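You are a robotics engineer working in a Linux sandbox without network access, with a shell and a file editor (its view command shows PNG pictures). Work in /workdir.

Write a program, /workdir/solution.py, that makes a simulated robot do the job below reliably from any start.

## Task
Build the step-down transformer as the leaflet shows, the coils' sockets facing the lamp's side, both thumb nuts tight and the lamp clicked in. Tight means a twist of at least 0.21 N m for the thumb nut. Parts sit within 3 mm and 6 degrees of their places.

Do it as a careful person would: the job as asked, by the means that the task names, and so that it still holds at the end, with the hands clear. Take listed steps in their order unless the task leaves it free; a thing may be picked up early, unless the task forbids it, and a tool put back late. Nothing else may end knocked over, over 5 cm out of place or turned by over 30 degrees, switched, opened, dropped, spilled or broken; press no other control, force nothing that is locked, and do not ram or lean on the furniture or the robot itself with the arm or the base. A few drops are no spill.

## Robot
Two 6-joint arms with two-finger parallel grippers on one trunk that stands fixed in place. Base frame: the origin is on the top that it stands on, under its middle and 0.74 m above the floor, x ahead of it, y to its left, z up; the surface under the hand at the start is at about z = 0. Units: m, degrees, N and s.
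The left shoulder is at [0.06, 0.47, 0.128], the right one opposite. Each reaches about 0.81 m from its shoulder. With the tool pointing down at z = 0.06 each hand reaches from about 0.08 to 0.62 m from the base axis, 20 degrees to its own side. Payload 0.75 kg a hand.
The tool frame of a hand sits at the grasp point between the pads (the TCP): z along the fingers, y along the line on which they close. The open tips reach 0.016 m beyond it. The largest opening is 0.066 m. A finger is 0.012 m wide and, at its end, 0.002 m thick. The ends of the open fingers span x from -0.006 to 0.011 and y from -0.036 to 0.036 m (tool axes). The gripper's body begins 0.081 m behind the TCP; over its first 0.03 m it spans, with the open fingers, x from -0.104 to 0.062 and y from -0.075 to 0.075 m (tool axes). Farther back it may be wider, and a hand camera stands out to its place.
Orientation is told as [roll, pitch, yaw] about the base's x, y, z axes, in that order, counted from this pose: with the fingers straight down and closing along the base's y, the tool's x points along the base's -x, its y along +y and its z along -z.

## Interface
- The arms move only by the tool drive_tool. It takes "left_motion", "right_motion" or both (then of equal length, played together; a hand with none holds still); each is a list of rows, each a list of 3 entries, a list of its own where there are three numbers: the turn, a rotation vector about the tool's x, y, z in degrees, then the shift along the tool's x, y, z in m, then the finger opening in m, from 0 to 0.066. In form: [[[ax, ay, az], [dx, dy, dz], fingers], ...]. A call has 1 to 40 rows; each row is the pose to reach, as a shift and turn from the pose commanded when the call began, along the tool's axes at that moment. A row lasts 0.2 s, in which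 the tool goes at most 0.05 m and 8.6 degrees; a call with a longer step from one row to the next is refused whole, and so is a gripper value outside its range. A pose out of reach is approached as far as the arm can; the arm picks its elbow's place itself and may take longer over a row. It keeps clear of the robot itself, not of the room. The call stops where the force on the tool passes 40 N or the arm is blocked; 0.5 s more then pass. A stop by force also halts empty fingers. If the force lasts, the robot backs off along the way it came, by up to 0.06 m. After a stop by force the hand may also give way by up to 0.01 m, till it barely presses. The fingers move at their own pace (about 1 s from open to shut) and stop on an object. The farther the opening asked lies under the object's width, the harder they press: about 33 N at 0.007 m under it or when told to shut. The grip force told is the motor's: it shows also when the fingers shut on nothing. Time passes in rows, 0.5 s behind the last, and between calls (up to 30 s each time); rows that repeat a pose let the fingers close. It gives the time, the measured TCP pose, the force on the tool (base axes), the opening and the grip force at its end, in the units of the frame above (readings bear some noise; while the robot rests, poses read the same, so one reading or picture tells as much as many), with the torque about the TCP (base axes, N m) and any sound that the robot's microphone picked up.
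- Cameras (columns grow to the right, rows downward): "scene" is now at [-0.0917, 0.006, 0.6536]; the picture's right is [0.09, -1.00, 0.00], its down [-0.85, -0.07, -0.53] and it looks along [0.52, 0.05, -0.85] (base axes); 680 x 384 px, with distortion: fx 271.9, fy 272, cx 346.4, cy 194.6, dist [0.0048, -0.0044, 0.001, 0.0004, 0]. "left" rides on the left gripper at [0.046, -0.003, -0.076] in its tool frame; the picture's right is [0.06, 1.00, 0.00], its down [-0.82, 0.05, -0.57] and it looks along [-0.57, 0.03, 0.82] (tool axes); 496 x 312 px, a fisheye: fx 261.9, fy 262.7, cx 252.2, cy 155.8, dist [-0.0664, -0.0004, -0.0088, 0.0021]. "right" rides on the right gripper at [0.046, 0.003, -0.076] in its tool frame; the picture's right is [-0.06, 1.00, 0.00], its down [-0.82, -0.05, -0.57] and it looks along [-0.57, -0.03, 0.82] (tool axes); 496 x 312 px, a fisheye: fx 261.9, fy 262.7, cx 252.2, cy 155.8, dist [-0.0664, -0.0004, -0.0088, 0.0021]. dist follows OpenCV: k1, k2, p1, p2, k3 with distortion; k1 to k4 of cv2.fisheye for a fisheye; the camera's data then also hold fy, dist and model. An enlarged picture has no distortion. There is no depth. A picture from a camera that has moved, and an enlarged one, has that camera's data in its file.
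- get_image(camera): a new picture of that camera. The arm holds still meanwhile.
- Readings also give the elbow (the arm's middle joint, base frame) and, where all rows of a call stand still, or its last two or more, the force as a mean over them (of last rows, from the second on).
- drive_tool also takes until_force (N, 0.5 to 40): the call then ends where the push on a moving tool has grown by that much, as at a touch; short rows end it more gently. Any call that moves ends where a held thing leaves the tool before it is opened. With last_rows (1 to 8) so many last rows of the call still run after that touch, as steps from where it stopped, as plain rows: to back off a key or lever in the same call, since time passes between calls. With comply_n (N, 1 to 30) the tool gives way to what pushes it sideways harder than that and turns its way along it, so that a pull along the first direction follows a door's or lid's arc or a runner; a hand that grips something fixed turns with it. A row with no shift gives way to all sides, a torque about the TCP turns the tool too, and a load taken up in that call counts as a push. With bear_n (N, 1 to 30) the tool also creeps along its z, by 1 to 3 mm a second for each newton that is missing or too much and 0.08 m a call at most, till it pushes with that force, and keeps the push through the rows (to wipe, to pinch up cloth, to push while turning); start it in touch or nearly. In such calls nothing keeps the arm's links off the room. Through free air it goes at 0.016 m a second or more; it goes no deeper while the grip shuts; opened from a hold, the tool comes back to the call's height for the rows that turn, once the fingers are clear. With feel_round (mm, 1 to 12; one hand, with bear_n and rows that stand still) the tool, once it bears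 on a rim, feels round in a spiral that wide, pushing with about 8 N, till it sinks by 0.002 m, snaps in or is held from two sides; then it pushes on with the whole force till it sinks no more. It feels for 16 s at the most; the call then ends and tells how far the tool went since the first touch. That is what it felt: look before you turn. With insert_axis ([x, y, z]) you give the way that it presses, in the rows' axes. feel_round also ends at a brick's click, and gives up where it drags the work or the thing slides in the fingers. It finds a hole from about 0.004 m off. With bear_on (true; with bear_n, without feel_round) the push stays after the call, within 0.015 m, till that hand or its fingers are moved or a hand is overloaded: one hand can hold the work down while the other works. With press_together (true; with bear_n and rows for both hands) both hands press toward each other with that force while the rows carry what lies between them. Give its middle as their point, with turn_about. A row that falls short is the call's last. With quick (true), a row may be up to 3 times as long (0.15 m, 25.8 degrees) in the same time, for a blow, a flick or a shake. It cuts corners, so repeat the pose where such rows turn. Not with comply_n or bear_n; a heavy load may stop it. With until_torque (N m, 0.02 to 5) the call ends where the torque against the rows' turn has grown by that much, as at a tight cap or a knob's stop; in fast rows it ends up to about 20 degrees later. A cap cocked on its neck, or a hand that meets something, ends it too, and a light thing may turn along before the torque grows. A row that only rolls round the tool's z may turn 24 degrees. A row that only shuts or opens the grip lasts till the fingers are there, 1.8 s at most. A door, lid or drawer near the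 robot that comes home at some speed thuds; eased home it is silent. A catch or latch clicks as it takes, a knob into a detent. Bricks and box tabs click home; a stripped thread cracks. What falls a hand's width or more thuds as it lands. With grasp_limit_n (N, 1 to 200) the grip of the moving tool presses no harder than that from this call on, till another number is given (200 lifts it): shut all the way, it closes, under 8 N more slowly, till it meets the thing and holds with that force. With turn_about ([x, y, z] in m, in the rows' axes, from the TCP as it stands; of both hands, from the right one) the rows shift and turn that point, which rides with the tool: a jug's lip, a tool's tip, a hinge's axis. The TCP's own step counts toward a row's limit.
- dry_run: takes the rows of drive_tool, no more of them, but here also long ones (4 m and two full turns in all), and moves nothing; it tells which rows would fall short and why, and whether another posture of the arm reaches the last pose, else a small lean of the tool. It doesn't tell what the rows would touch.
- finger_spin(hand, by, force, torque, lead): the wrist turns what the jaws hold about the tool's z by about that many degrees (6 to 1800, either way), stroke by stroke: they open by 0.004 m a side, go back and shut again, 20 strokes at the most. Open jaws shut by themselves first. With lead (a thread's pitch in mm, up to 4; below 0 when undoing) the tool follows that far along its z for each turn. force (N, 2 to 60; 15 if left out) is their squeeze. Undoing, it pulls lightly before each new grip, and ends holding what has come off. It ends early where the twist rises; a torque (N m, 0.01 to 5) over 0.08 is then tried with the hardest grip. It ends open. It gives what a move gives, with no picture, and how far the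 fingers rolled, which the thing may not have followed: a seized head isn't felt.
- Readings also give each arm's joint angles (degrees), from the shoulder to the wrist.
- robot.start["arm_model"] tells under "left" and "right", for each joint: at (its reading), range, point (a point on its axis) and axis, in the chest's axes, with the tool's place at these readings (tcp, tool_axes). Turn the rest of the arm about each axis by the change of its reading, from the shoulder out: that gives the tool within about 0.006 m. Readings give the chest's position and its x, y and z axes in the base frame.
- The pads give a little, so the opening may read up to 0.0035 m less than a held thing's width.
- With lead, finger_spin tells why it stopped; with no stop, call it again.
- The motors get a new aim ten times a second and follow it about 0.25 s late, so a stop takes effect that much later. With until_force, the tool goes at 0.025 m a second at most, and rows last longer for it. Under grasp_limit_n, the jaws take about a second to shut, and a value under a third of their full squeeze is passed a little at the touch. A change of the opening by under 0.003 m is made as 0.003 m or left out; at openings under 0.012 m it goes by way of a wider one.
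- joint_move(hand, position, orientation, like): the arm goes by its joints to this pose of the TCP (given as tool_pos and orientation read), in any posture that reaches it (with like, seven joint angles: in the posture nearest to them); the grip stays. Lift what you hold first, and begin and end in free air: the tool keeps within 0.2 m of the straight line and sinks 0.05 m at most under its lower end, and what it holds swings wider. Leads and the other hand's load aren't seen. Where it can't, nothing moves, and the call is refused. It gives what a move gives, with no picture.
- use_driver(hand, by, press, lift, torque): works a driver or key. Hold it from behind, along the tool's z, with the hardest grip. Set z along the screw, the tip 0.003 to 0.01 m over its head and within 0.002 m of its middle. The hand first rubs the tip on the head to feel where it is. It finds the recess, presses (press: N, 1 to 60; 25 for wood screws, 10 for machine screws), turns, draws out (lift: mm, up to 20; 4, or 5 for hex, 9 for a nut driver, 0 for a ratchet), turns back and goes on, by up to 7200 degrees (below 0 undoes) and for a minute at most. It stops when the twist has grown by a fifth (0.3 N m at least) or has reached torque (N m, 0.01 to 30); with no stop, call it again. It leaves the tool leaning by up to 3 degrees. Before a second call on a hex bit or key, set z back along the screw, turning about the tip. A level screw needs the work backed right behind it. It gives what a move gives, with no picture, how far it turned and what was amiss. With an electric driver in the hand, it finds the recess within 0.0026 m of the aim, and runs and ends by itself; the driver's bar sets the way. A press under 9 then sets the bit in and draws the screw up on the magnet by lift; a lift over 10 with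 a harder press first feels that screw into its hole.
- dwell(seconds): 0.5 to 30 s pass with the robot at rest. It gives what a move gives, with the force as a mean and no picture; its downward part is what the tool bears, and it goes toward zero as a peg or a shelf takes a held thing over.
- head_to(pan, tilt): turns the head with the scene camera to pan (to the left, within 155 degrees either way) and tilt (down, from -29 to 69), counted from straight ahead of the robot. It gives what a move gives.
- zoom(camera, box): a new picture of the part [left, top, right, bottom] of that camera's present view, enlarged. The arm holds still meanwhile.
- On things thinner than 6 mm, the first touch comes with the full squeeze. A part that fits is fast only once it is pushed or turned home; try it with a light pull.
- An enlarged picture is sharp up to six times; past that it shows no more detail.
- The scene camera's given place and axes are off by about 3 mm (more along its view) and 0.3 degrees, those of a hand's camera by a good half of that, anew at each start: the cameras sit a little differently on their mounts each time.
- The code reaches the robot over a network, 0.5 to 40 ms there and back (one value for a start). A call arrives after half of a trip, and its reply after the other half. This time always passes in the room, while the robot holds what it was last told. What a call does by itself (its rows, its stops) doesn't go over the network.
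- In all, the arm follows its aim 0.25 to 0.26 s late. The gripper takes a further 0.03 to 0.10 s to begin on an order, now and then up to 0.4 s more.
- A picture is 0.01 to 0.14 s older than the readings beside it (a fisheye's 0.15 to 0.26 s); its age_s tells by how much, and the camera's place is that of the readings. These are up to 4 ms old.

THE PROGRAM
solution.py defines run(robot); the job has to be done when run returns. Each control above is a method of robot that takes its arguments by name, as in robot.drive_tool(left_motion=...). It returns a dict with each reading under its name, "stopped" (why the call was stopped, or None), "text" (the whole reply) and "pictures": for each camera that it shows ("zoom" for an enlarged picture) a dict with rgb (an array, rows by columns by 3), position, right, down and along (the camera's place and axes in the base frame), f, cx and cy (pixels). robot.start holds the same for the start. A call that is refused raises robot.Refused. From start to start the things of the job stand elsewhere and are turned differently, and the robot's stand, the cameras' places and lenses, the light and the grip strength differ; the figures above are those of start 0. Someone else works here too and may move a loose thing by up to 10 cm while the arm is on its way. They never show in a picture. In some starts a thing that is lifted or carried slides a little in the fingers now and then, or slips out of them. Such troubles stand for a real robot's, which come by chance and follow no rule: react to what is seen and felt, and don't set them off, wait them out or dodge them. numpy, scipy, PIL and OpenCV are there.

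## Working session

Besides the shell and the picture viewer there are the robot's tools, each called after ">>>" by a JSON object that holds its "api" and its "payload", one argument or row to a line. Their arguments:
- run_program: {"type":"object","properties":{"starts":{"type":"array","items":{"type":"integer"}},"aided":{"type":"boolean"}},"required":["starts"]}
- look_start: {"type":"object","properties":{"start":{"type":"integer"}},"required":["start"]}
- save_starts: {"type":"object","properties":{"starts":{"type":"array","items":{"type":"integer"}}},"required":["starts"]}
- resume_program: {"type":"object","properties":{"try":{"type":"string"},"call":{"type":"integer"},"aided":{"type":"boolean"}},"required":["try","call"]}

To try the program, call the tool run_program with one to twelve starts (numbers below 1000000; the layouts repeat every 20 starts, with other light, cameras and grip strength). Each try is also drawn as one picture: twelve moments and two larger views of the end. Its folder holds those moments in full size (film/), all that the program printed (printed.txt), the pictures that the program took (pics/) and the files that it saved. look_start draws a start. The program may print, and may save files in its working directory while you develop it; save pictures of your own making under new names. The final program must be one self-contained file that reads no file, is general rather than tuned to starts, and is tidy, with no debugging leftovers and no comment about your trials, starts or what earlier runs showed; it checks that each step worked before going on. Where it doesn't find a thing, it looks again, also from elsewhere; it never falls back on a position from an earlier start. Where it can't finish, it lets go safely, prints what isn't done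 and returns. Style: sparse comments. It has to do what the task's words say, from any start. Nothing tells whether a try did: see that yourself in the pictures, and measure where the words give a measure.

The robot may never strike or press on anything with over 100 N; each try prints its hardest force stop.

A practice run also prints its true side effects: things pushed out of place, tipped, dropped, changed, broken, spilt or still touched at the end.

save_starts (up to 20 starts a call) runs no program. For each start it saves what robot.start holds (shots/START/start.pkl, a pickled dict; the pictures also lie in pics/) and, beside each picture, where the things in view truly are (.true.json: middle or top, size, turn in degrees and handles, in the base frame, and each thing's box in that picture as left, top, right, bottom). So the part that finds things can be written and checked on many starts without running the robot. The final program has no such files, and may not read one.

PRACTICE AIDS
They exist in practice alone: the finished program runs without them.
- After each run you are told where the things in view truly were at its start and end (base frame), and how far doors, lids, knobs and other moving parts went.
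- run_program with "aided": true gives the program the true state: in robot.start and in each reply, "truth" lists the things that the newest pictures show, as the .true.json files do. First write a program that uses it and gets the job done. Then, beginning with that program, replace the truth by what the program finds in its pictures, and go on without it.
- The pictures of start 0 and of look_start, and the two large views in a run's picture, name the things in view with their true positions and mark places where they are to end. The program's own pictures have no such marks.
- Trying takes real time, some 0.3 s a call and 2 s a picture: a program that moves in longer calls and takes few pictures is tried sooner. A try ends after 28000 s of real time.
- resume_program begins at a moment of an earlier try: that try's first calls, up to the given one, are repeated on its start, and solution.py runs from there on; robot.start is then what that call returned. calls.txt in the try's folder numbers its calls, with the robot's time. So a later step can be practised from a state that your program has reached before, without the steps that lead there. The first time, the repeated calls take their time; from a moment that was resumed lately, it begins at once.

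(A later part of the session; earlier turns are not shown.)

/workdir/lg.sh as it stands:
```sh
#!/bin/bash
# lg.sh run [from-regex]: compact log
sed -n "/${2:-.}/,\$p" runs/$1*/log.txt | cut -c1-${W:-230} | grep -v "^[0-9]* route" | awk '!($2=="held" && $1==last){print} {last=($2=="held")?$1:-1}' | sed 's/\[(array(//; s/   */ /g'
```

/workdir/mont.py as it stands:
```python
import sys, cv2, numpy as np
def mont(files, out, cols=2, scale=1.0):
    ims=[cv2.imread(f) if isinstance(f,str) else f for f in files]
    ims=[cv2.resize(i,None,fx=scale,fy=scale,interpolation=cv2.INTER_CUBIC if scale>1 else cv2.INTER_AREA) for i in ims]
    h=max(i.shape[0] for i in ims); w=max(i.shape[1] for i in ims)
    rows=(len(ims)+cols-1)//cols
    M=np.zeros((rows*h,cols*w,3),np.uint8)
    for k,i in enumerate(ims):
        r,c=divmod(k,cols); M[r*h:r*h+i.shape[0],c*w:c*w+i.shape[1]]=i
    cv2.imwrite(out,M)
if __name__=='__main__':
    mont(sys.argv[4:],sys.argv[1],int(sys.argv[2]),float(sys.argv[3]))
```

```bash
cd /workdir && W=330 ./lg.sh 026_start11 | awk '$1>=57 && $1<=83' | cut -c1-330
```

```text
57 CHECKPOINT core t=95 real=106
58 check foot (0.86 971.45) [0 0 0] ()
60 confirm blue coil 0.69 [0 0 0 0 0 0] (([164 -77 25] 146.00 0))
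61 confirm lamp 0.82 [0.1 0.1 0 0 0 -0.6] (([381 -101 14] -16.00 90))
62 confirm core 0.62 [0 0 0 0 0 0] (([214 60 38] -160.00 0))
63 confirm left thumb nut 0.82 [0.1 -0.1 0 0 0 0] (([444 -82 9] -160.00 0) ([163 -166 9] 96.00 0))
64 confirm right thumb nut 0.80 [-0.1 0 0 0 0 0] (([444 -82 9] -160.00 0) ([163 -166 9] 96.00 0))
64 PLAN core True 1.44 left g37 at[-35. 1. 65.9] y[1. 0. 0.] z[ 0. -0.3 -1. ] | c0.1 gap42 p[214.7 61.4 -0. ] q[-74 13 107 0 45 -7] | c1.3 gap28 p[361.4 50.7 16. ] q[-47 37 65 -13 89 133]
67 part core 0.80 [0.7 -0.1 -0.6 -0.2 -0.2 0.1] (([214 60 38] -160.00 0))
68 settle [1.1 -0.8 -4.5 0 -0.1 0.1]
69 settle [0.6 -0.1 0 0.1 0 0.2]
70 closed 19.80 33.10 [-0.2 0.3 -0.4 0 -0.2 -0.3]
72 held core [62.9 282.9 0 0 0 0 0 0] grip [0.2 0 -0.2 0.3 0.2 -0.2] arm [0 0 0 0 0 0] foot [0 0 0] (([213 65 49] -160.00 2))
72 CHECKPOINT picked core t=108 real=124
72 suits [5 64 5 76 5 88 5 102.2]
73 STOPPED drive_tool stopped in row 6 (left hand): the held thing left the tool; the commanded pose is now the measured one
73 TROUBLE the left arm was stopped: stopped in row 6 (left hand): the held thing left the tool; the commanded pose is now the measured one
73 CHECKPOINT trouble t=113 real=133
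76 check foot (0.87 995.45) [0 0 0] ()
78 confirm blue coil 0.68 [0 0 0 0 0 0] (([164 -77 25] 146.00 0))
79 confirm lamp 0.81 [0 -0.1 0 0 0 0.1] (([381 -101 14] -16.00 90))
80 confirm left thumb nut 0.83 [0 0.1 0 0 0 0] (([444 -82 9] -160.00 0) ([163 -166 9] 96.00 0))
81 confirm right thumb nut 0.77 [0 0 0 0 0 0] (([444 -82 9] -160.00 0) ([163 -166 9] 96.00 0))
82 seed core [128 112.9 30] 0.85
82 searched core 0.85 [134.1 122.8 10 0 1 0] (([132 122 10] -140.00 90))
82 TROUBLE no hand can bring the core to its place
82 CHECKPOINT trouble t=119 real=147
83 check foot (0.86 995.45) [0 0 0] ()
```

View /workdir/runs/026_start11/film.png

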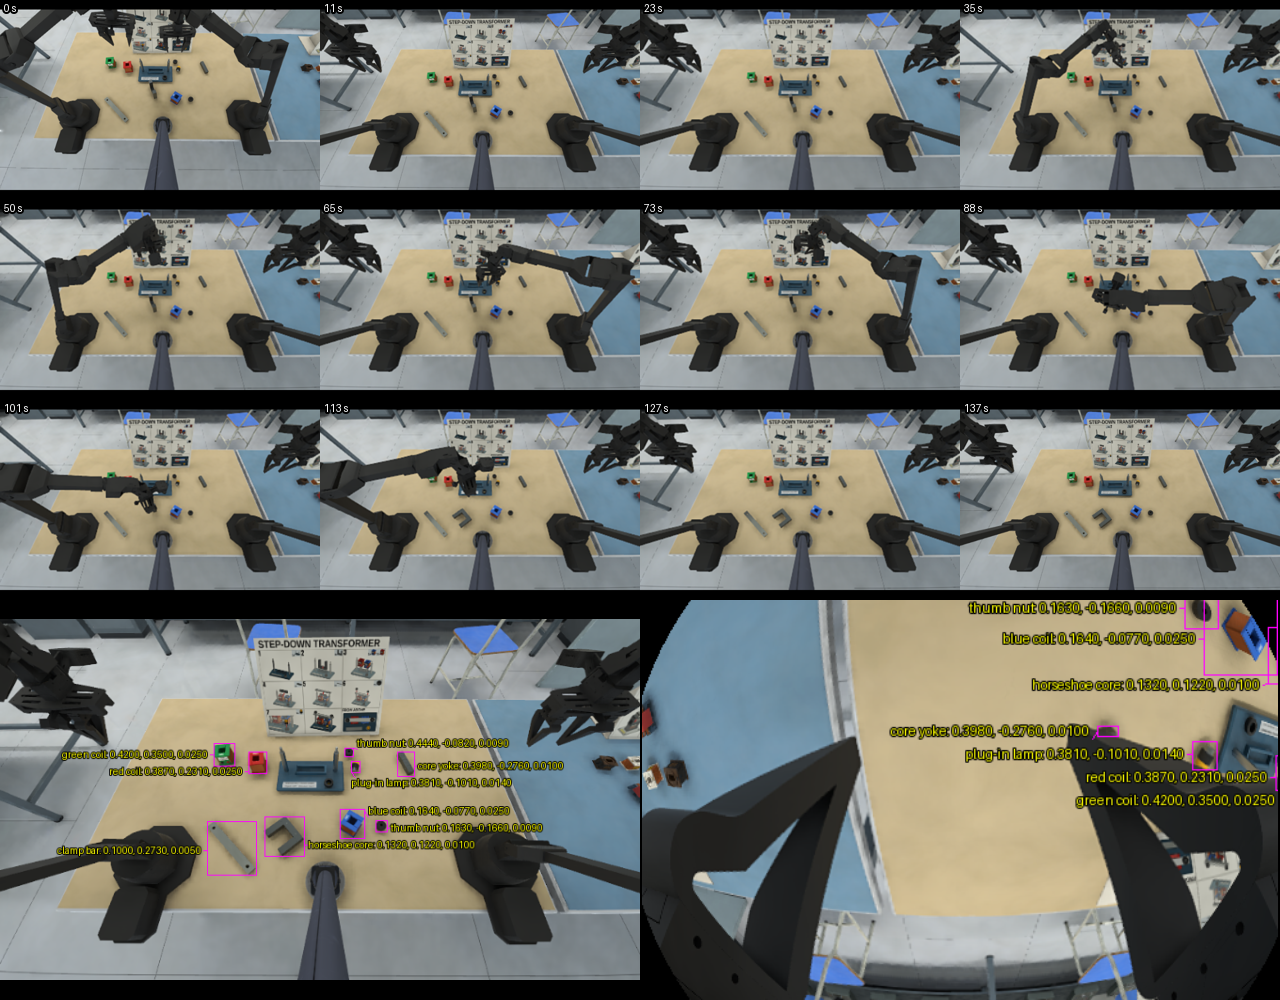

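```bash
cd /workdir && ls runs/026_start10/*yoke*.jpg; W=300 ./lg.sh 026_start10 'yoke' | head -40; ./lg.sh 026_start12 'searched|STOPPED'; ./lg.sh 026_start15 'searched|STOPPED'; cat src/c_fit.py
```

```text
runs/026_start10/s043_160_yoke.jpg
runs/026_start10/s044_175_yoke.jpg
runs/026_start10/s045_180_held_yoke.jpg
runs/026_start10/s046_183_held_yoke.jpg
runs/026_start10/s047_183_held_yoke.jpg
runs/026_start10/s048_186_held_yoke.jpg
runs/026_start10/s049_186_held_yoke.jpg
runs/026_start10/s050_194_held_yoke.jpg
runs/026_start10/s051_194_held_yoke.jpg
21 seed yoke [358.1 118.2 9.9] 0.89
21 searched yoke 0.89 [357.9 119.2 9.9 0 0 1] (([360 120 10] 58.00 0))
22 seed left thumb nut [223.5 -272.2 9] 0.77
22 searched left thumb nut 0.77 [226.2 -269.8 9 0 0 1] (([228 -269 9] 124.00 0) ([395 -218 9] 71.00 0))
23 seed right thumb nut [390.1 -221.2 9] 0.85
23 searched right thumb nut 0.85 [393.1 -219 9 0 0 1] (([228 -269 9] 124.00 0) ([395 -218 9] 71.00 0))
25 sight left 0.82 595.58 [-5.5 -6.3 -2.4 -1 -2.1 -1.7]
28 sight left 0.86 683.09 [-1.5 0 0.5 0 -0.5 0.3]
31 sight left 0.81 571.65 [-1 2.3 -1.7 0.2 0 -0.1]
34 sight left 0.84 562.90 [-1.2 0.3 1.6 0.1 -0.4 -0.1]
36 sight left 0.84 686.47 [0.3 -0.4 1.3 -0.1 -0.1 0.1]
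38 sight left 0.88 715.52 [-1.3 -0.8 -0.9 0.2 -0.2 -0.2]
38 errors left [-0.3 0.1 0.3 1.4 -2.4 1.4] [-10.8 -2.2 0.3 1 1.2 -0.2] [0.2 -0.1 -0.1]
42 sight right 0.78 566.61 [-1.1 -3 -1.5 1.1 0.9 0.6]
45 sight right 0.82 405.00 [-1 -0.5 0.3 -0.4 -0.1 -0.1]
47 sight right 0.77 724.05 [-1 0.5 -1.4 0.2 0.2 0]
49 sight right 0.80 692.52 [-0.9 0.1 -1 0.1 0 0]
52 sight right 0.81 676.16 [-0.3 0.2 -0.1 0 -0.1 0]
54 sight right 0.82 629.50 [0 0.5 0.5 0 0 0]
54 errors right [-0.1 -0.4 0.4 1.1 -0.5 -0.7] [-0.1 -2.7 -0.2 0.4 -0.9 2] [-0.3 0 0]
56 CHECKPOINT core t=91 real=83
57 check foot (0.85 1050.82) [0 0 0] ()
59 confirm blue coil 0.71 [0.1 0 0 0 0 0] (([141 -68 25] 97.00 0))
60 confirm core 0.83 [-0.1 -0.1 0 0 0 0] (([145 73 38] -87.00 0))
61 confirm left thumb nut 0.82 [-0.1 0 0 0 0 0] (([228 -269 9] 124.00 0) ([395 -218 9] 71.00 0))
61 PLAN core True 1.44 left g39 at[35. -1. 65.9] y[-1. 0. 0.] z[ 0. 0.3 -1. ] | c0.1 gap42 p[142. 72. -0.] q[-68 13 106 -17 69 115] | c1.3 gap28 p[257.6 48.8 16. ] q[-56 25 84 -14 82 126]
65 part core 0.83 [-0.6 -0.7 0 -0.2 0.3 0] (([145 73 38] -87.00 0))
66 settle [-2.1 1.1 -5.4 0 0.2 0.2]
67 settle [-0.3 0.2 0.5 0 0.1 0.2]
68 closed 19.80 32.90 [-0.9 0.2 -1.2 0 0.2 -0.2]
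70 held core [73.7 274.1 0 0 0 0 0 0] grip [-0.1 0.4 -0.2 -0.2 -0.1 -0.1] arm [0 0 0 0 0 0] foot [0 0 0] (([144 78 51] -87.00 1))
70 CHECKPOINT picked core t=107 real=100
70 suits [5 63.1 5 75.1 5 87.1 5 101.4]
73 held core [80.4 204.4 70.6 550.5 95.6 198.2 84.2 590.7] grip [-0.1 0.1 0.1 0.1 0.2 0] arm [0 0.1 0.3 0 -0.1 0.1] foot [0 0.1 0] (([262 54 86] -90.00 1))
73 suits [5 62.9 5 74.9 5 86.9 5 101]
76 held core [79.7 204.3 71.5 557.2 94.6 199 84.4 645.2] grip [0.1 0.1 0.5 0 -0.1 0] arm [0.4 0.1 0.4 0.1 -0.1 0] foot [-0.1 -0.2 0] (([262 51 80] -90.00 0))
76 suits [5 63 5 75 5 87 5 101.2]
77 settle [-0.3 0.8 0.6 0.1 -0.2 -0.2]
78 settle [0.7 0 2.1 -0.3 0 0.1]
79 settle [0.7 1.1 2.1 0 0 0.2]


# ---------------------------------------------------------------- fitting shapes to pictures

# Colours as boxes in (lightness, red over blue, green over both), each as a logarithm over the table's colour.
PAINTS = {'red': ((-2.2, 0.2), (0.4, 3), (-3, -0.2)), 'blue': ((-2.2, 0.2), (-3, -0.98), (-1, 0.15)),
          'green': ((-2.2, 0.2), (-3, -0.1), (0.28, 3)), 'yellow': ((-1.3, 0.6), (0.45, 3), (0.1, 3)),
          'copper': ((-1.8, 0.1), (0.35, 3), (-0.3, 0.15)), 'teal': ((-1.7, -0.2), (-1.08, -0.5), (-0.15, 0.15)),
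          'black': ((-4, -0.8), (-0.52, 0.1), (-0.17, 0.1)), 'steel': ((-1.2, -0.25), (-0.52, -0.04), (-0.13, 0.08)),
          'alloy': ((-0.75, 0.3), (-0.48, -0.1), (-0.13, 0.08)), 'pale': ((-0.4, 1), (-0.52, -0.13), (-0.15, 0.1)),
          'table': ((-0.6, 0.5), (-0.11, 0.15), (-0.08, 0.08))}


class View:
    """A picture without distortion, with the pose that its camera is told to have (T) and truly has (eye)."""

    def __init__(self, pic, longest_f=np.inf):
        scale = min(1.0, longest_f / pic['f'])
        self.rgb = cv2.resize(np.asarray(pic['rgb']), None, fx=scale, fy=scale, interpolation=cv2.INTER_AREA)
        self.h, self.w = self.rgb.shape[:2]
        self.f, self.c = scale * pic['f'], scale * (np.array([pic['cx'], pic['cy']]) + 0.5) - 0.5
        u, _, vt = np.linalg.svd(np.column_stack([pic['right'], pic['down'], pic['along']]))
        self.T = self.eye = pose(u @ vt, pic['position'])
        self.img = cv2.GaussianBlur(np.sqrt(self.rgb.astype(np.float32) / 255 + 0.02), (0, 0), 0.7)
        self.maps, self.hiders, self.table = {}, [], None

    def project(self, P):
        return self.c + self.f * P[..., :2] / np.maximum(P[..., 2:], 1e-3)

    def pixel(self, P):
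        return self.project(apply(inv(self.eye), P))

    def ground(self, uv, z=0.0):
        """Where the rays through these pixels meet the level z; NaN where they don't."""
        uv = np.asarray(uv, float)
        rays = np.concatenate([(uv - self.c) / self.f, np.ones(uv.shape[:-1] + (1,))], -1) @ self.eye[:3, :3].T
        return self.eye[:3, 3] + rays * (z - self.eye[2, 3]) / np.where(rays[..., 2:] < -0.1, rays[..., 2:], np.nan)

    def cover(self, things):
        """The pixels that these (shape, pose) fill."""
        mask, near = np.zeros((self.h, self.w), np.uint8), 0.015
        for shape, T in things:
            to_cam = inv(self.eye) @ T
            for points in shape.hulls:
                C = apply(to_cam, points)
                a, b = C[C[:, 2] > near], C[C[:, 2] <= near]
                if len(a):
                    cut = a[:, None] + (b - a[:, None]) * ((a[:, 2:] - near) / (a[:, 2:] - b[:, 2]))[..., None]
                    uv = np.clip(self.project(np.vstack([a, cut.reshape(-1, 3)])), -30000, 30000)
                    cv2.fillConvexPoly(mask, cv2.convexHull(np.round(uv).astype(np.int32)), 1)
        return mask

    @cached_property
    def tones(self):
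        r, g, b = np.log(cv2.GaussianBlur(self.rgb.astype(np.float32), (0, 0), 1.0) + 12).transpose(2, 0, 1)
        return np.dstack([(r + g + b) / 3, r - b, g - (r + b) / 2])

    def ink(self, paint):
        """How well each pixel goes with the paint."""
        if paint not in self.maps:
            low, high = np.array(PAINTS[paint], np.float32).T
            tones = self.tones - self.table
            inside = np.minimum(tones - low, high - tones) / np.array([0.2, 0.08, 0.06], np.float32)
            self.maps[paint] = np.clip(inside.min(2) + 0.5, 0, 1)
        return self.maps[paint]

    def inside(self, uv, margin=3):
        return (uv > margin).all(-1) & (uv < (self.w - 1 - margin, self.h - 1 - margin)).all(-1)

    def sample(self, uv, img=None):
        uv = np.asarray(uv, np.float32)
        grid = uv.reshape(len(uv), -1, 2)
        out = cv2.remap(self.img if img is None else img, grid[..., 0], grid[..., 1], cv2.INTER_LINEAR,
                        borderMode=cv2.BORDER_REPLICATE)
        return out.reshape(uv.shape[:-1] + (-1,))

    def edges_across(self, uv, normal, reach, keep=4):
        """The strongest colour steps on a line across each point: their offsets and their strengths."""
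        grain = max(1.0, reach / 7)
        img = cv2.GaussianBlur(self.img, (0, 0), np.sqrt(grain ** 2 - 1)) if grain > 1 else self.img
        s = np.arange(-reach - grain, reach + 1.01 * grain, grain / 2)
        along = grain * normal[:, ::-1] * (1, -1)
        line = uv[:, None] + s[None, :, None] * normal[:, None]
        colours = sum(self.sample(line + k * along[:, None], img) for k in (-1.5, -0.5, 0.5, 1.5)) / 4
        g = np.linalg.norm(colours[:, 2:] - colours[:, :-2], axis=2)
        a, b, c = g[:, :-2], g[:, 1:-1], g[:, 2:]
        peak = np.where((b > a) & (b >= c), b, 0)
        best = np.argsort(-peak, axis=1)[:, :keep]
        a, b, c, peak = (np.take_along_axis(m, best, 1) for m in (a, b, c, peak))
        offset = s[2:-2][best] + grain / 4 * np.clip((a - c) / np.minimum(a - 2 * b + c, -1e-9), -1, 1)
        return offset, peak ** 2 / (peak ** 2 + 0.02 ** 2) * (peak > 0.008)

    def edge_maps(self, blur):
        """How much of an edge there is at each pixel, for twelve directions."""
        if blur not in self.maps:
            img = cv2.GaussianBlur(self.img, (0, 0), 0.8)
            gx, gy = (cv2.Sobel(img, cv2.CV_32F, i, 1 - i) / 8 for i in (1, 0))
            xx, xy, yy = (gx * gx).sum(2), (gx * gy).sum(2), (gy * gy).sum(2)
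            energy = xx + yy
            sharp = np.sqrt(energy)
            ridge = np.clip((sharp - cv2.GaussianBlur(sharp, (0, 0), 3.0)), 0, None)
            strength = ridge / (ridge + 0.008)
            maps = []
            for a in np.arange(12) * np.pi / 12:
                share = (xx * np.cos(a) ** 2 + xy * np.sin(2 * a) + yy * np.sin(a) ** 2) / (energy + 1e-9)
                m = (strength * share ** 6).astype(np.float32)
                size = 2 * int(blur / 2) + 1
                maps.append(cv2.GaussianBlur(cv2.dilate(m, np.ones((size, size))), (0, 0), blur / 2))
            self.maps[blur] = np.array(maps)
        return self.maps[blur]


def unhidden(P, eye, shape, T, hiders):
    """The indices of those of the shape's points that the eye, given in the shape's frame, can see."""
    ok = np.flatnonzero(~shape.hides(P, eye))
    for other, T_other in hiders:
        if other is not shape and len(ok):
            there = inv(T_other) @ T
            ok = ok[~other.hides(apply(there, P[ok]), apply(there, eye))]
    return ok


def seen_edges(view, eye_pose, shape, T, hiders=(), spacing=5):
    """Edge points of the shape that show in the view: their places, pixels, normals and weights."""
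    to_cam = inv(eye_pose) @ T
    eye = inv(to_cam)[:3, 3]
    P, D, W, _ = shape.outline(eye, spacing * max(norm(eye - shape.centre), 0.05) / view.f)
    C = apply(to_cam, P)
    uv = view.project(C)
    along = view.project(C + 1e-4 * D @ to_cam[:3, :3].T) - uv
    length = np.linalg.norm(along, axis=1) * C[:, 2] / view.f / 1e-4
    ok = np.flatnonzero((C[:, 2] > 0.02) & view.inside(uv) & (W > 0) & (length > 0.15))
    ok = ok[unhidden(P[ok], eye, shape, T, hiders)]
    return P[ok], uv[ok], unit(along[ok])[:, ::-1] * (1, -1), W[ok] * np.minimum(length[ok], 1)


def seen_spots(view, eye_pose, shape, T, hiders=()):
    """The pixels of the shape's painted spots that show in the view, and their paints."""
    to_cam = inv(eye_pose) @ T
    P, paints = shape.spots
    C = apply(to_cam, P)
    ok = np.flatnonzero((C[:, 2] > 0.02) & view.inside(view.project(C)))
    ok = ok[unhidden(P[ok], inv(to_cam)[:3, 3], shape, T, hiders)]
    return view.project(C[ok]), paints[ok]


def paint_match(view, shape, T, hiders=()):
    uv, paints = seen_spots(view, view.eye, shape, T, hiders)
    return float(np.mean([view.ink(p)[v, u] for (u, v), p in zip(np.round(uv).astype(int), paints)] or [0]))


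def slide(view, eye, things, hiders, reach, blur=4, painted=0.5):
    """Shifts the things' edges and paints over the picture; gives the best score, their middle pixel and its shift."""
    step = max(1, blur // 2)
    r = int(np.ceil(reach / step)) * step

    def window(key, uv):
        if (key, r) not in view.maps:
            view.maps[key, r] = np.pad(view.ink(key) if key in PAINTS else view.edge_maps(key[0])[key[1]], r)
        u, v = uv
        return view.maps[key, r][v:v + 2 * r + 1:step, u:u + 2 * r + 1:step]

    hiders = list(things) + list(hiders)
    found = [seen_edges(view, eye, shape, T, hiders, spacing=8) for shape, T in things]
    uv, normal, weight = (np.concatenate([f[i] for f in found]) for i in (1, 2, 3))
    if len(uv) < 5:
        return 0.0, view.c, np.zeros(2)
    bins = np.round(np.arctan2(normal[:, 1], normal[:, 0]) / (np.pi / 12)).astype(int) % 12
    weight = (weight / (weight.sum() + 3)).astype(np.float32)
    score = sum(w * window((blur, b), p) for b, p, w in zip(bins, np.round(uv).astype(int), weight))
    for shape, T in things if painted else ():
        spots, paints = seen_spots(view, eye, shape, T, hiders)
        inks = sum(window(paint, p) for p, paint in zip(np.round(spots).astype(int), paints))
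        score = score + painted * inks / (len(spots) + 3) / len(things)
    row, column = np.unravel_index(score.argmax(), score.shape)
    return float(score[row, column]), uv.mean(0), np.array([column, row]) * step - r


class Fit:
    """Finds the numbers x for which the shapes match the pictures.

    scene(x) lists (view, camera pose, [(shape, pose) to fit], [(shape, pose) that only hide])."""

    def __init__(self, scene, sigma, pixels_off, x=None):
        prior = np.diag(np.asarray(sigma) ** -2.0)
        self.x = np.zeros(len(prior)) if x is None else np.array(x, float)
        for reach in (r for r in (16, 11, 7, 5, 3, 2.5) if r <= pixels_off):
            self.refine(scene, prior, reach)

    def refine(self, scene, prior, reach):
        x, eps = self.x, 1e-6
        varied = [scene(x + eps * e) for e in np.eye(len(x))]
        J, offsets, strengths, weights, groups = [], [], [], [], []
        for i, (view, eye, things, hiders) in enumerate(scene(x)):
            for k, (shape, T) in enumerate(things):
                P, uv, normal, w = seen_edges(view, eye, shape, T, list(things) + list(hiders))
                if len(P) == 0:
                    continue
                moved = [view.project(apply(inv(v[i][1]) @ v[i][2][k][1], P)) for v in varied]
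                J.append(np.column_stack([((m - uv) * normal).sum(1) / eps for m in moved]))
                offset, strength = view.edges_across(uv, normal, reach)
                offsets.append(offset), strengths.append(strength), weights.append(w)
                groups += [(i, shape.name)] * len(P)
        self.match, self.points, self.cov = {}, {}, np.linalg.inv(prior)
        if not J:
            return
        J, offsets, strengths, weights = (np.concatenate(m) for m in (J, offsets, strengths, weights))
        dx, rows = np.zeros(len(x)), np.arange(len(J))
        for width in np.geomspace(reach / 2, 0.8 * max(1.0, reach / 7), 7):
            miss = offsets - (J @ dx)[:, None]
            trust = strengths / (1 + (miss / width) ** 2) ** 2
            pick = trust.argmax(1)
            w = weights * trust[rows, pick] / (2.5 * width) ** 2
            H = J.T @ (J * w[:, None]) + prior
            dx = np.linalg.solve(H, J.T @ (w * offsets[rows, pick]) - prior @ x)
        self.x, self.cov = x + dx, np.linalg.inv(H)
        hit = (strengths * (np.abs(offsets - (J @ dx)[:, None]) < 1.2)).max(1)
        for group in set(groups):
            mine = np.array([g == group for g in groups])
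            self.points[group] = weights[mine].sum()
            self.match[group] = (weights * hit)[mine].sum() / weights[mine].sum()

    def quality(self, name=None, view=None):
        """The share of a shape's edge points that lie on an edge, and how many there are."""
        keys = [g for g in self.match if name in (None, g[1]) and view in (None, g[0])]
        n = sum(self.points[g] for g in keys)
        return (sum(self.match[g] * self.points[g] for g in keys) / n if n else 0.0), n
```

```bash
cd /workdir && W=200 ./lg.sh 026_start10 | awk '$1>=155 && $1<=195' | grep -E 'yoke|STOP' | cut -c1-220; for s in 12 15; do W=200 ./lg.sh 026_start$s | grep -E 'STOPPED|searched clamp' | cut -c1-200; done; ls runs/026_start10/pics | sed -n '1,200p' | grep -E '^(16[0-9]|17[0-9]|18[0-9]|19[0-9])' | grep png
```

```text
155 confirm yoke 0.86 [0.1 0.1 0 0 0 0.1] (([360 120 10] 58.00 0))
156 PLAN yoke True 0.06 left g0 at[ 0. 0. 20.] y[ 0. -1. 0.] z[ 0. 0. -1.] | c0.0 gap42 p[358. 119.3 -0. ] q[-48 30 88 -1 65 72] | c0.1 gap42 p[257.7 48.8 92. ] q[-63 24 79 -1 80 25]
160 part yoke 0.89 [-0.3 -0.1 -0.8 -0.2 0.2 -0.4] (([360 120 10] 58.00 0))
164 STOPPED drive_tool stopped in row 5 (left hand): the held thing left the tool; the commanded pose is now the measured one
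171 seed yoke [360.2 122.4 9.9] 0.84
171 searched yoke 0.84 [356.2 119.7 9.9 0 0 1] (([359 120 10] 61.00 0))
171 PLAN yoke True 1.50 left g2 at[ 4.5 0. 18.9] y[ 0. -1. 0.] z[-0.5 0. -0.9] | c0.6 gap42 p[356.2 119.7 -0. ] q[-35 28 97 -38 59 102] | c0.9 gap42 p[257.6 48.8 92. ] q[-56 9 106 -26 44
175 part yoke 0.75 [-0.6 0.7 -0.2 0.3 -0.1 -0.2] (([359 120 10] 61.00 0))
180 held yoke [81 95.7 0 0 0 0 0 0] grip [-0.4 0.4 0.2 0.2 0.1 0] arm [0 0 0 0 0 0] foot [0 0 0] (([358 121 28] 61.00 1))
180 CHECKPOINT picked yoke t=246 real=225
183 held yoke [93.6 67.2 91.1 184.7 94.7 97.2 82.7 323.7] grip [-0.2 -0.1 0.6 -0.6 -0.2 -0.1] arm [0 -0.6 0.4 -0.1 -0.1 0.1] foot [0 -0.1 0] (([257 50 123] 90.00 0))
186 held yoke [91.7 70.7 89.9 199.8 92.7 96.2 86.2 374.1] grip [0.7 -0.1 0.1 -0.3 0.1 0.3] arm [0.1 -0.3 -0.2 -0.2 0 0] foot [0 0.1 0] (([260 52 115] 90.00 1))
194 held yoke [86.5 115.2 89.5 341.1 90 120.8 86.5 433.1] grip [-0.2 0.6 0 -1 0.4 0.4] arm [-0.5 0.2 0.1 -0.3 -0.2 0] foot [0 0.1 0] (([261 50 102] 90.00 0))
194 RESULT yoke 0.88 [-0.2 1.2 0.2 1.2 0.2 0.2] (([261 50 102] 90.00 0)) (([245 50 66] -90.00 0))
20 searched clamp bar 0.87 [147.7 152.1 5 0 0 1] (([149 150 5] 80.00 0))
187 STOPPED drive_tool stopped in row 4 (right hand): the held thing left the tool; the commanded pose is now the measured one
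193 searched clamp bar 0.86 [139.7 152.6 5 0 0 1] (([141 150 5] 75.00 0))
203 STOPPED drive_tool stopped in row 4 (right hand): the held thing left the tool; the commanded pose is now the measured one
209 searched clamp bar 0.86 [143.1 153.3 5 0 0 1] (([144 151 5] 76.00 0))
19 searched clamp bar 0.91 [211.3 271.4 5 0 0 1] (([209 272 5] -137.00 0))
214 STOPPED drive_tool stopped in row 5 (left hand): the held thing left the tool; the commanded pose is now the measured one
221 searched clamp bar 0.91 [212.1 269.9 5 0 0 1] (([210 270 5] -137.00 0))
160_zoom.png
162_zoom.png
163_zoom.png
174_zoom.png
175_zoom.png
179_zoom.png
180_zoom.png
181_zoom.png
182_zoom.png
186_zoom.png
195_zoom.png
196_zoom.png
197_zoom.png
198_zoom.png
```

```bash
cd /workdir && python3 mont.py tmp/a.png 3 1 runs/026_start10/s043_160_yoke.jpg runs/026_start10/s044_175_yoke.jpg runs/026_start10/s050_194_held_yoke.jpg runs/026_start10/pics/160_zoom.png runs/026_start10/pics/162_zoom.png runs/026_start10/pics/163_zoom.png
```

```text
(no output)
```

View /workdir/tmp/a.png

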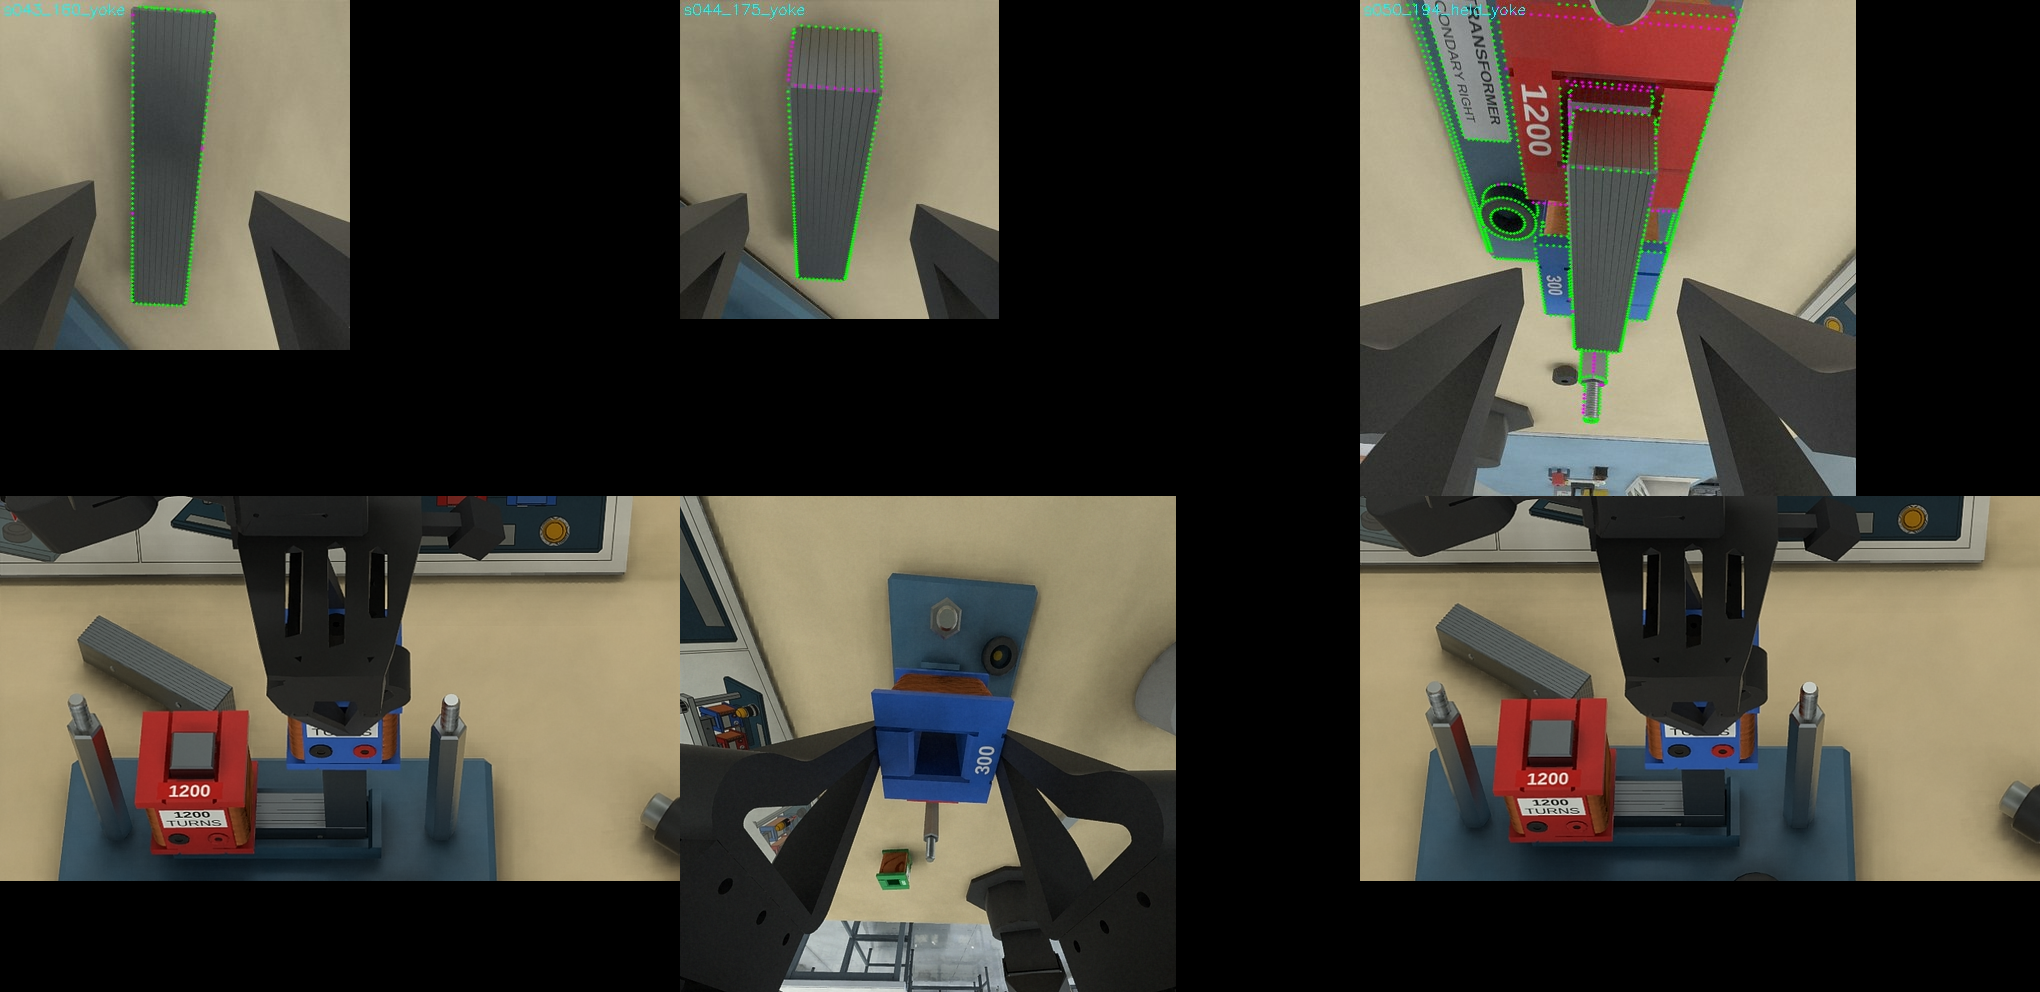

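```bash
cd /workdir && cp -r src tmp/src_026 && python3 t_plan.py 0 1 2 3 4 5 6 7 8 9 > tmp/plan_old_a.txt 2>&1 &
cd /workdir && sleep 1 && ./py t_plan.py 10 11 12 13 14 15 16 17 18 19 > tmp/plan_old_b.txt 2>&1; wait; cat tmp/plan_old_a.txt tmp/plan_old_b.txt
```

```text
 0 | cor L1.4/15 | red L0.0 | blu R0.2 | yok R0.5/15 | cla L0.0 | lef L0.0 | rig R0.0 | lam L3.3/60 2s
 1 | cor L1.4/15 | red L0.0 | blu R0.4/15 | yok L0.5/15 | cla L0.0 | lef L0.1 | rig R1.2 | lam R2.7/45 2s
 2 | cor R1.4/15 | red L0.6/15 | blu R0.0 | yok R0.5 | cla L1.1/30 | lef R2.7 L0.0 | rig R0.0 | lam R3.1/60 2s
 3 | cor L1.4/15 | red L3.5 L0.0 | blu R0.3/15 | yok L0.6/15 | cla L0.0 | lef R2.6 L0.0 | rig R0.0 | lam R2.7/45 9s
 4 | cor L1.7/15 | red R3.2/15 R0.2 | blu R0.0 | yok R0.1 | cla L1.1/30 | lef R2.7 L0.0 | rig R0.0 | lam R2.7/45 8s
 5 | cor L1.4/15 | red R0.3/15 | blu R0.0 | yok R0.1 | cla L0.0 | lef R2.6 L0.0 | rig R0.0 | lam R2.7/45 2s
 6 | cor L1.4/15 | red L0.0 | blu R0.0 | yok R0.1 | cla L0.4/15 | lef R3.6/15 L0.0 | rig R0.0 | lam R6.6/15 R2.9/45 11s
 7 | cor L1.4/15 | red L0.0 | blu R0.2 | yok L0.1 | cla L0.0 | lef R2.6 L0.0 | rig R0.0 | lam R5.4 L2.7/45 9s
 8 | cor L1.4/15 | red L0.0 | blu R0.8/15 | yok L0.1 | cla L0.0 | lef R2.8 L0.0 | rig R0.0 | lam L6.5/15 L2.7/45 11s
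 9 | cor L1.4/15 | red L0.0 | blu R0.2 | yok R0.5/15 | cla L0.1 | lef R2.6 L0.0 | rig R0.0 | lam R2.7/45 2s
10 | cor L1.4/15 | red L0.1 | blu L0.2 | yok L0.1 | cla L0.0 | lef R2.6 L0.0 | rig R0.0 | lam R5.6 R2.9/45 12s
11 | cor L1.4/15 | red L0.0 | blu L0.2 | yok R0.5/15 | cla L0.0 | lef R2.6 L0.0 | rig R0.0 | lam R3.1/60 2s
12 | cor L1.5/15 | red L0.3/15 | blu R0.0 | yok R0.1 | cla R0.3/15 | lef R2.7 L0.0 | rig R0.0 | lam R2.8/45 2s
13 | cor L1.4/15 | red R1.2/15 | blu R0.2 | yok R0.5/15 | cla L0.0 | lef L0.0 | rig R0.0 | lam L3.8/60 2s
14 | cor R1.4/15 | red L0.8/15 | blu R0.0 | yok R0.1 | cla L1.1/30 | lef R2.7 L0.0 | rig R0.0 | lam R2.7/45 2s
15 | cor L1.4/15 | red L0.0 | blu R0.0 | yok R0.1 | cla L0.0 | lef R2.7 L0.0 | rig R0.0 | lam L5.4 L2.7/45 14s
16 | cor L1.4/15 | red L0.0 | blu R0.4/15 | yok L0.1 | cla L0.3/15 | lef R2.7 L0.0 | rig R1.2 | lam L5.4 L2.7/45 12s
17 | cor R1.4/15 | red L0.6/15 | blu R0.0 | yok R0.3 | cla L1.1/30 | lef R2.7 L0.0 | rig R0.0 | lam R2.8/45 2s
18 | cor L1.4/15 | red L0.0 | blu R0.3/15 | yok R0.5/15 | cla L0.0 | lef R2.7 L0.0 | rig R0.0 | lam L4.1/45 11s
19 | cor L1.4/15 | red L0.0 | blu R0.3/15 | yok R0.5/15 | cla L0.0 | lef R2.6 L0.0 | rig R0.0 | lam R4.4/60 11s
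```

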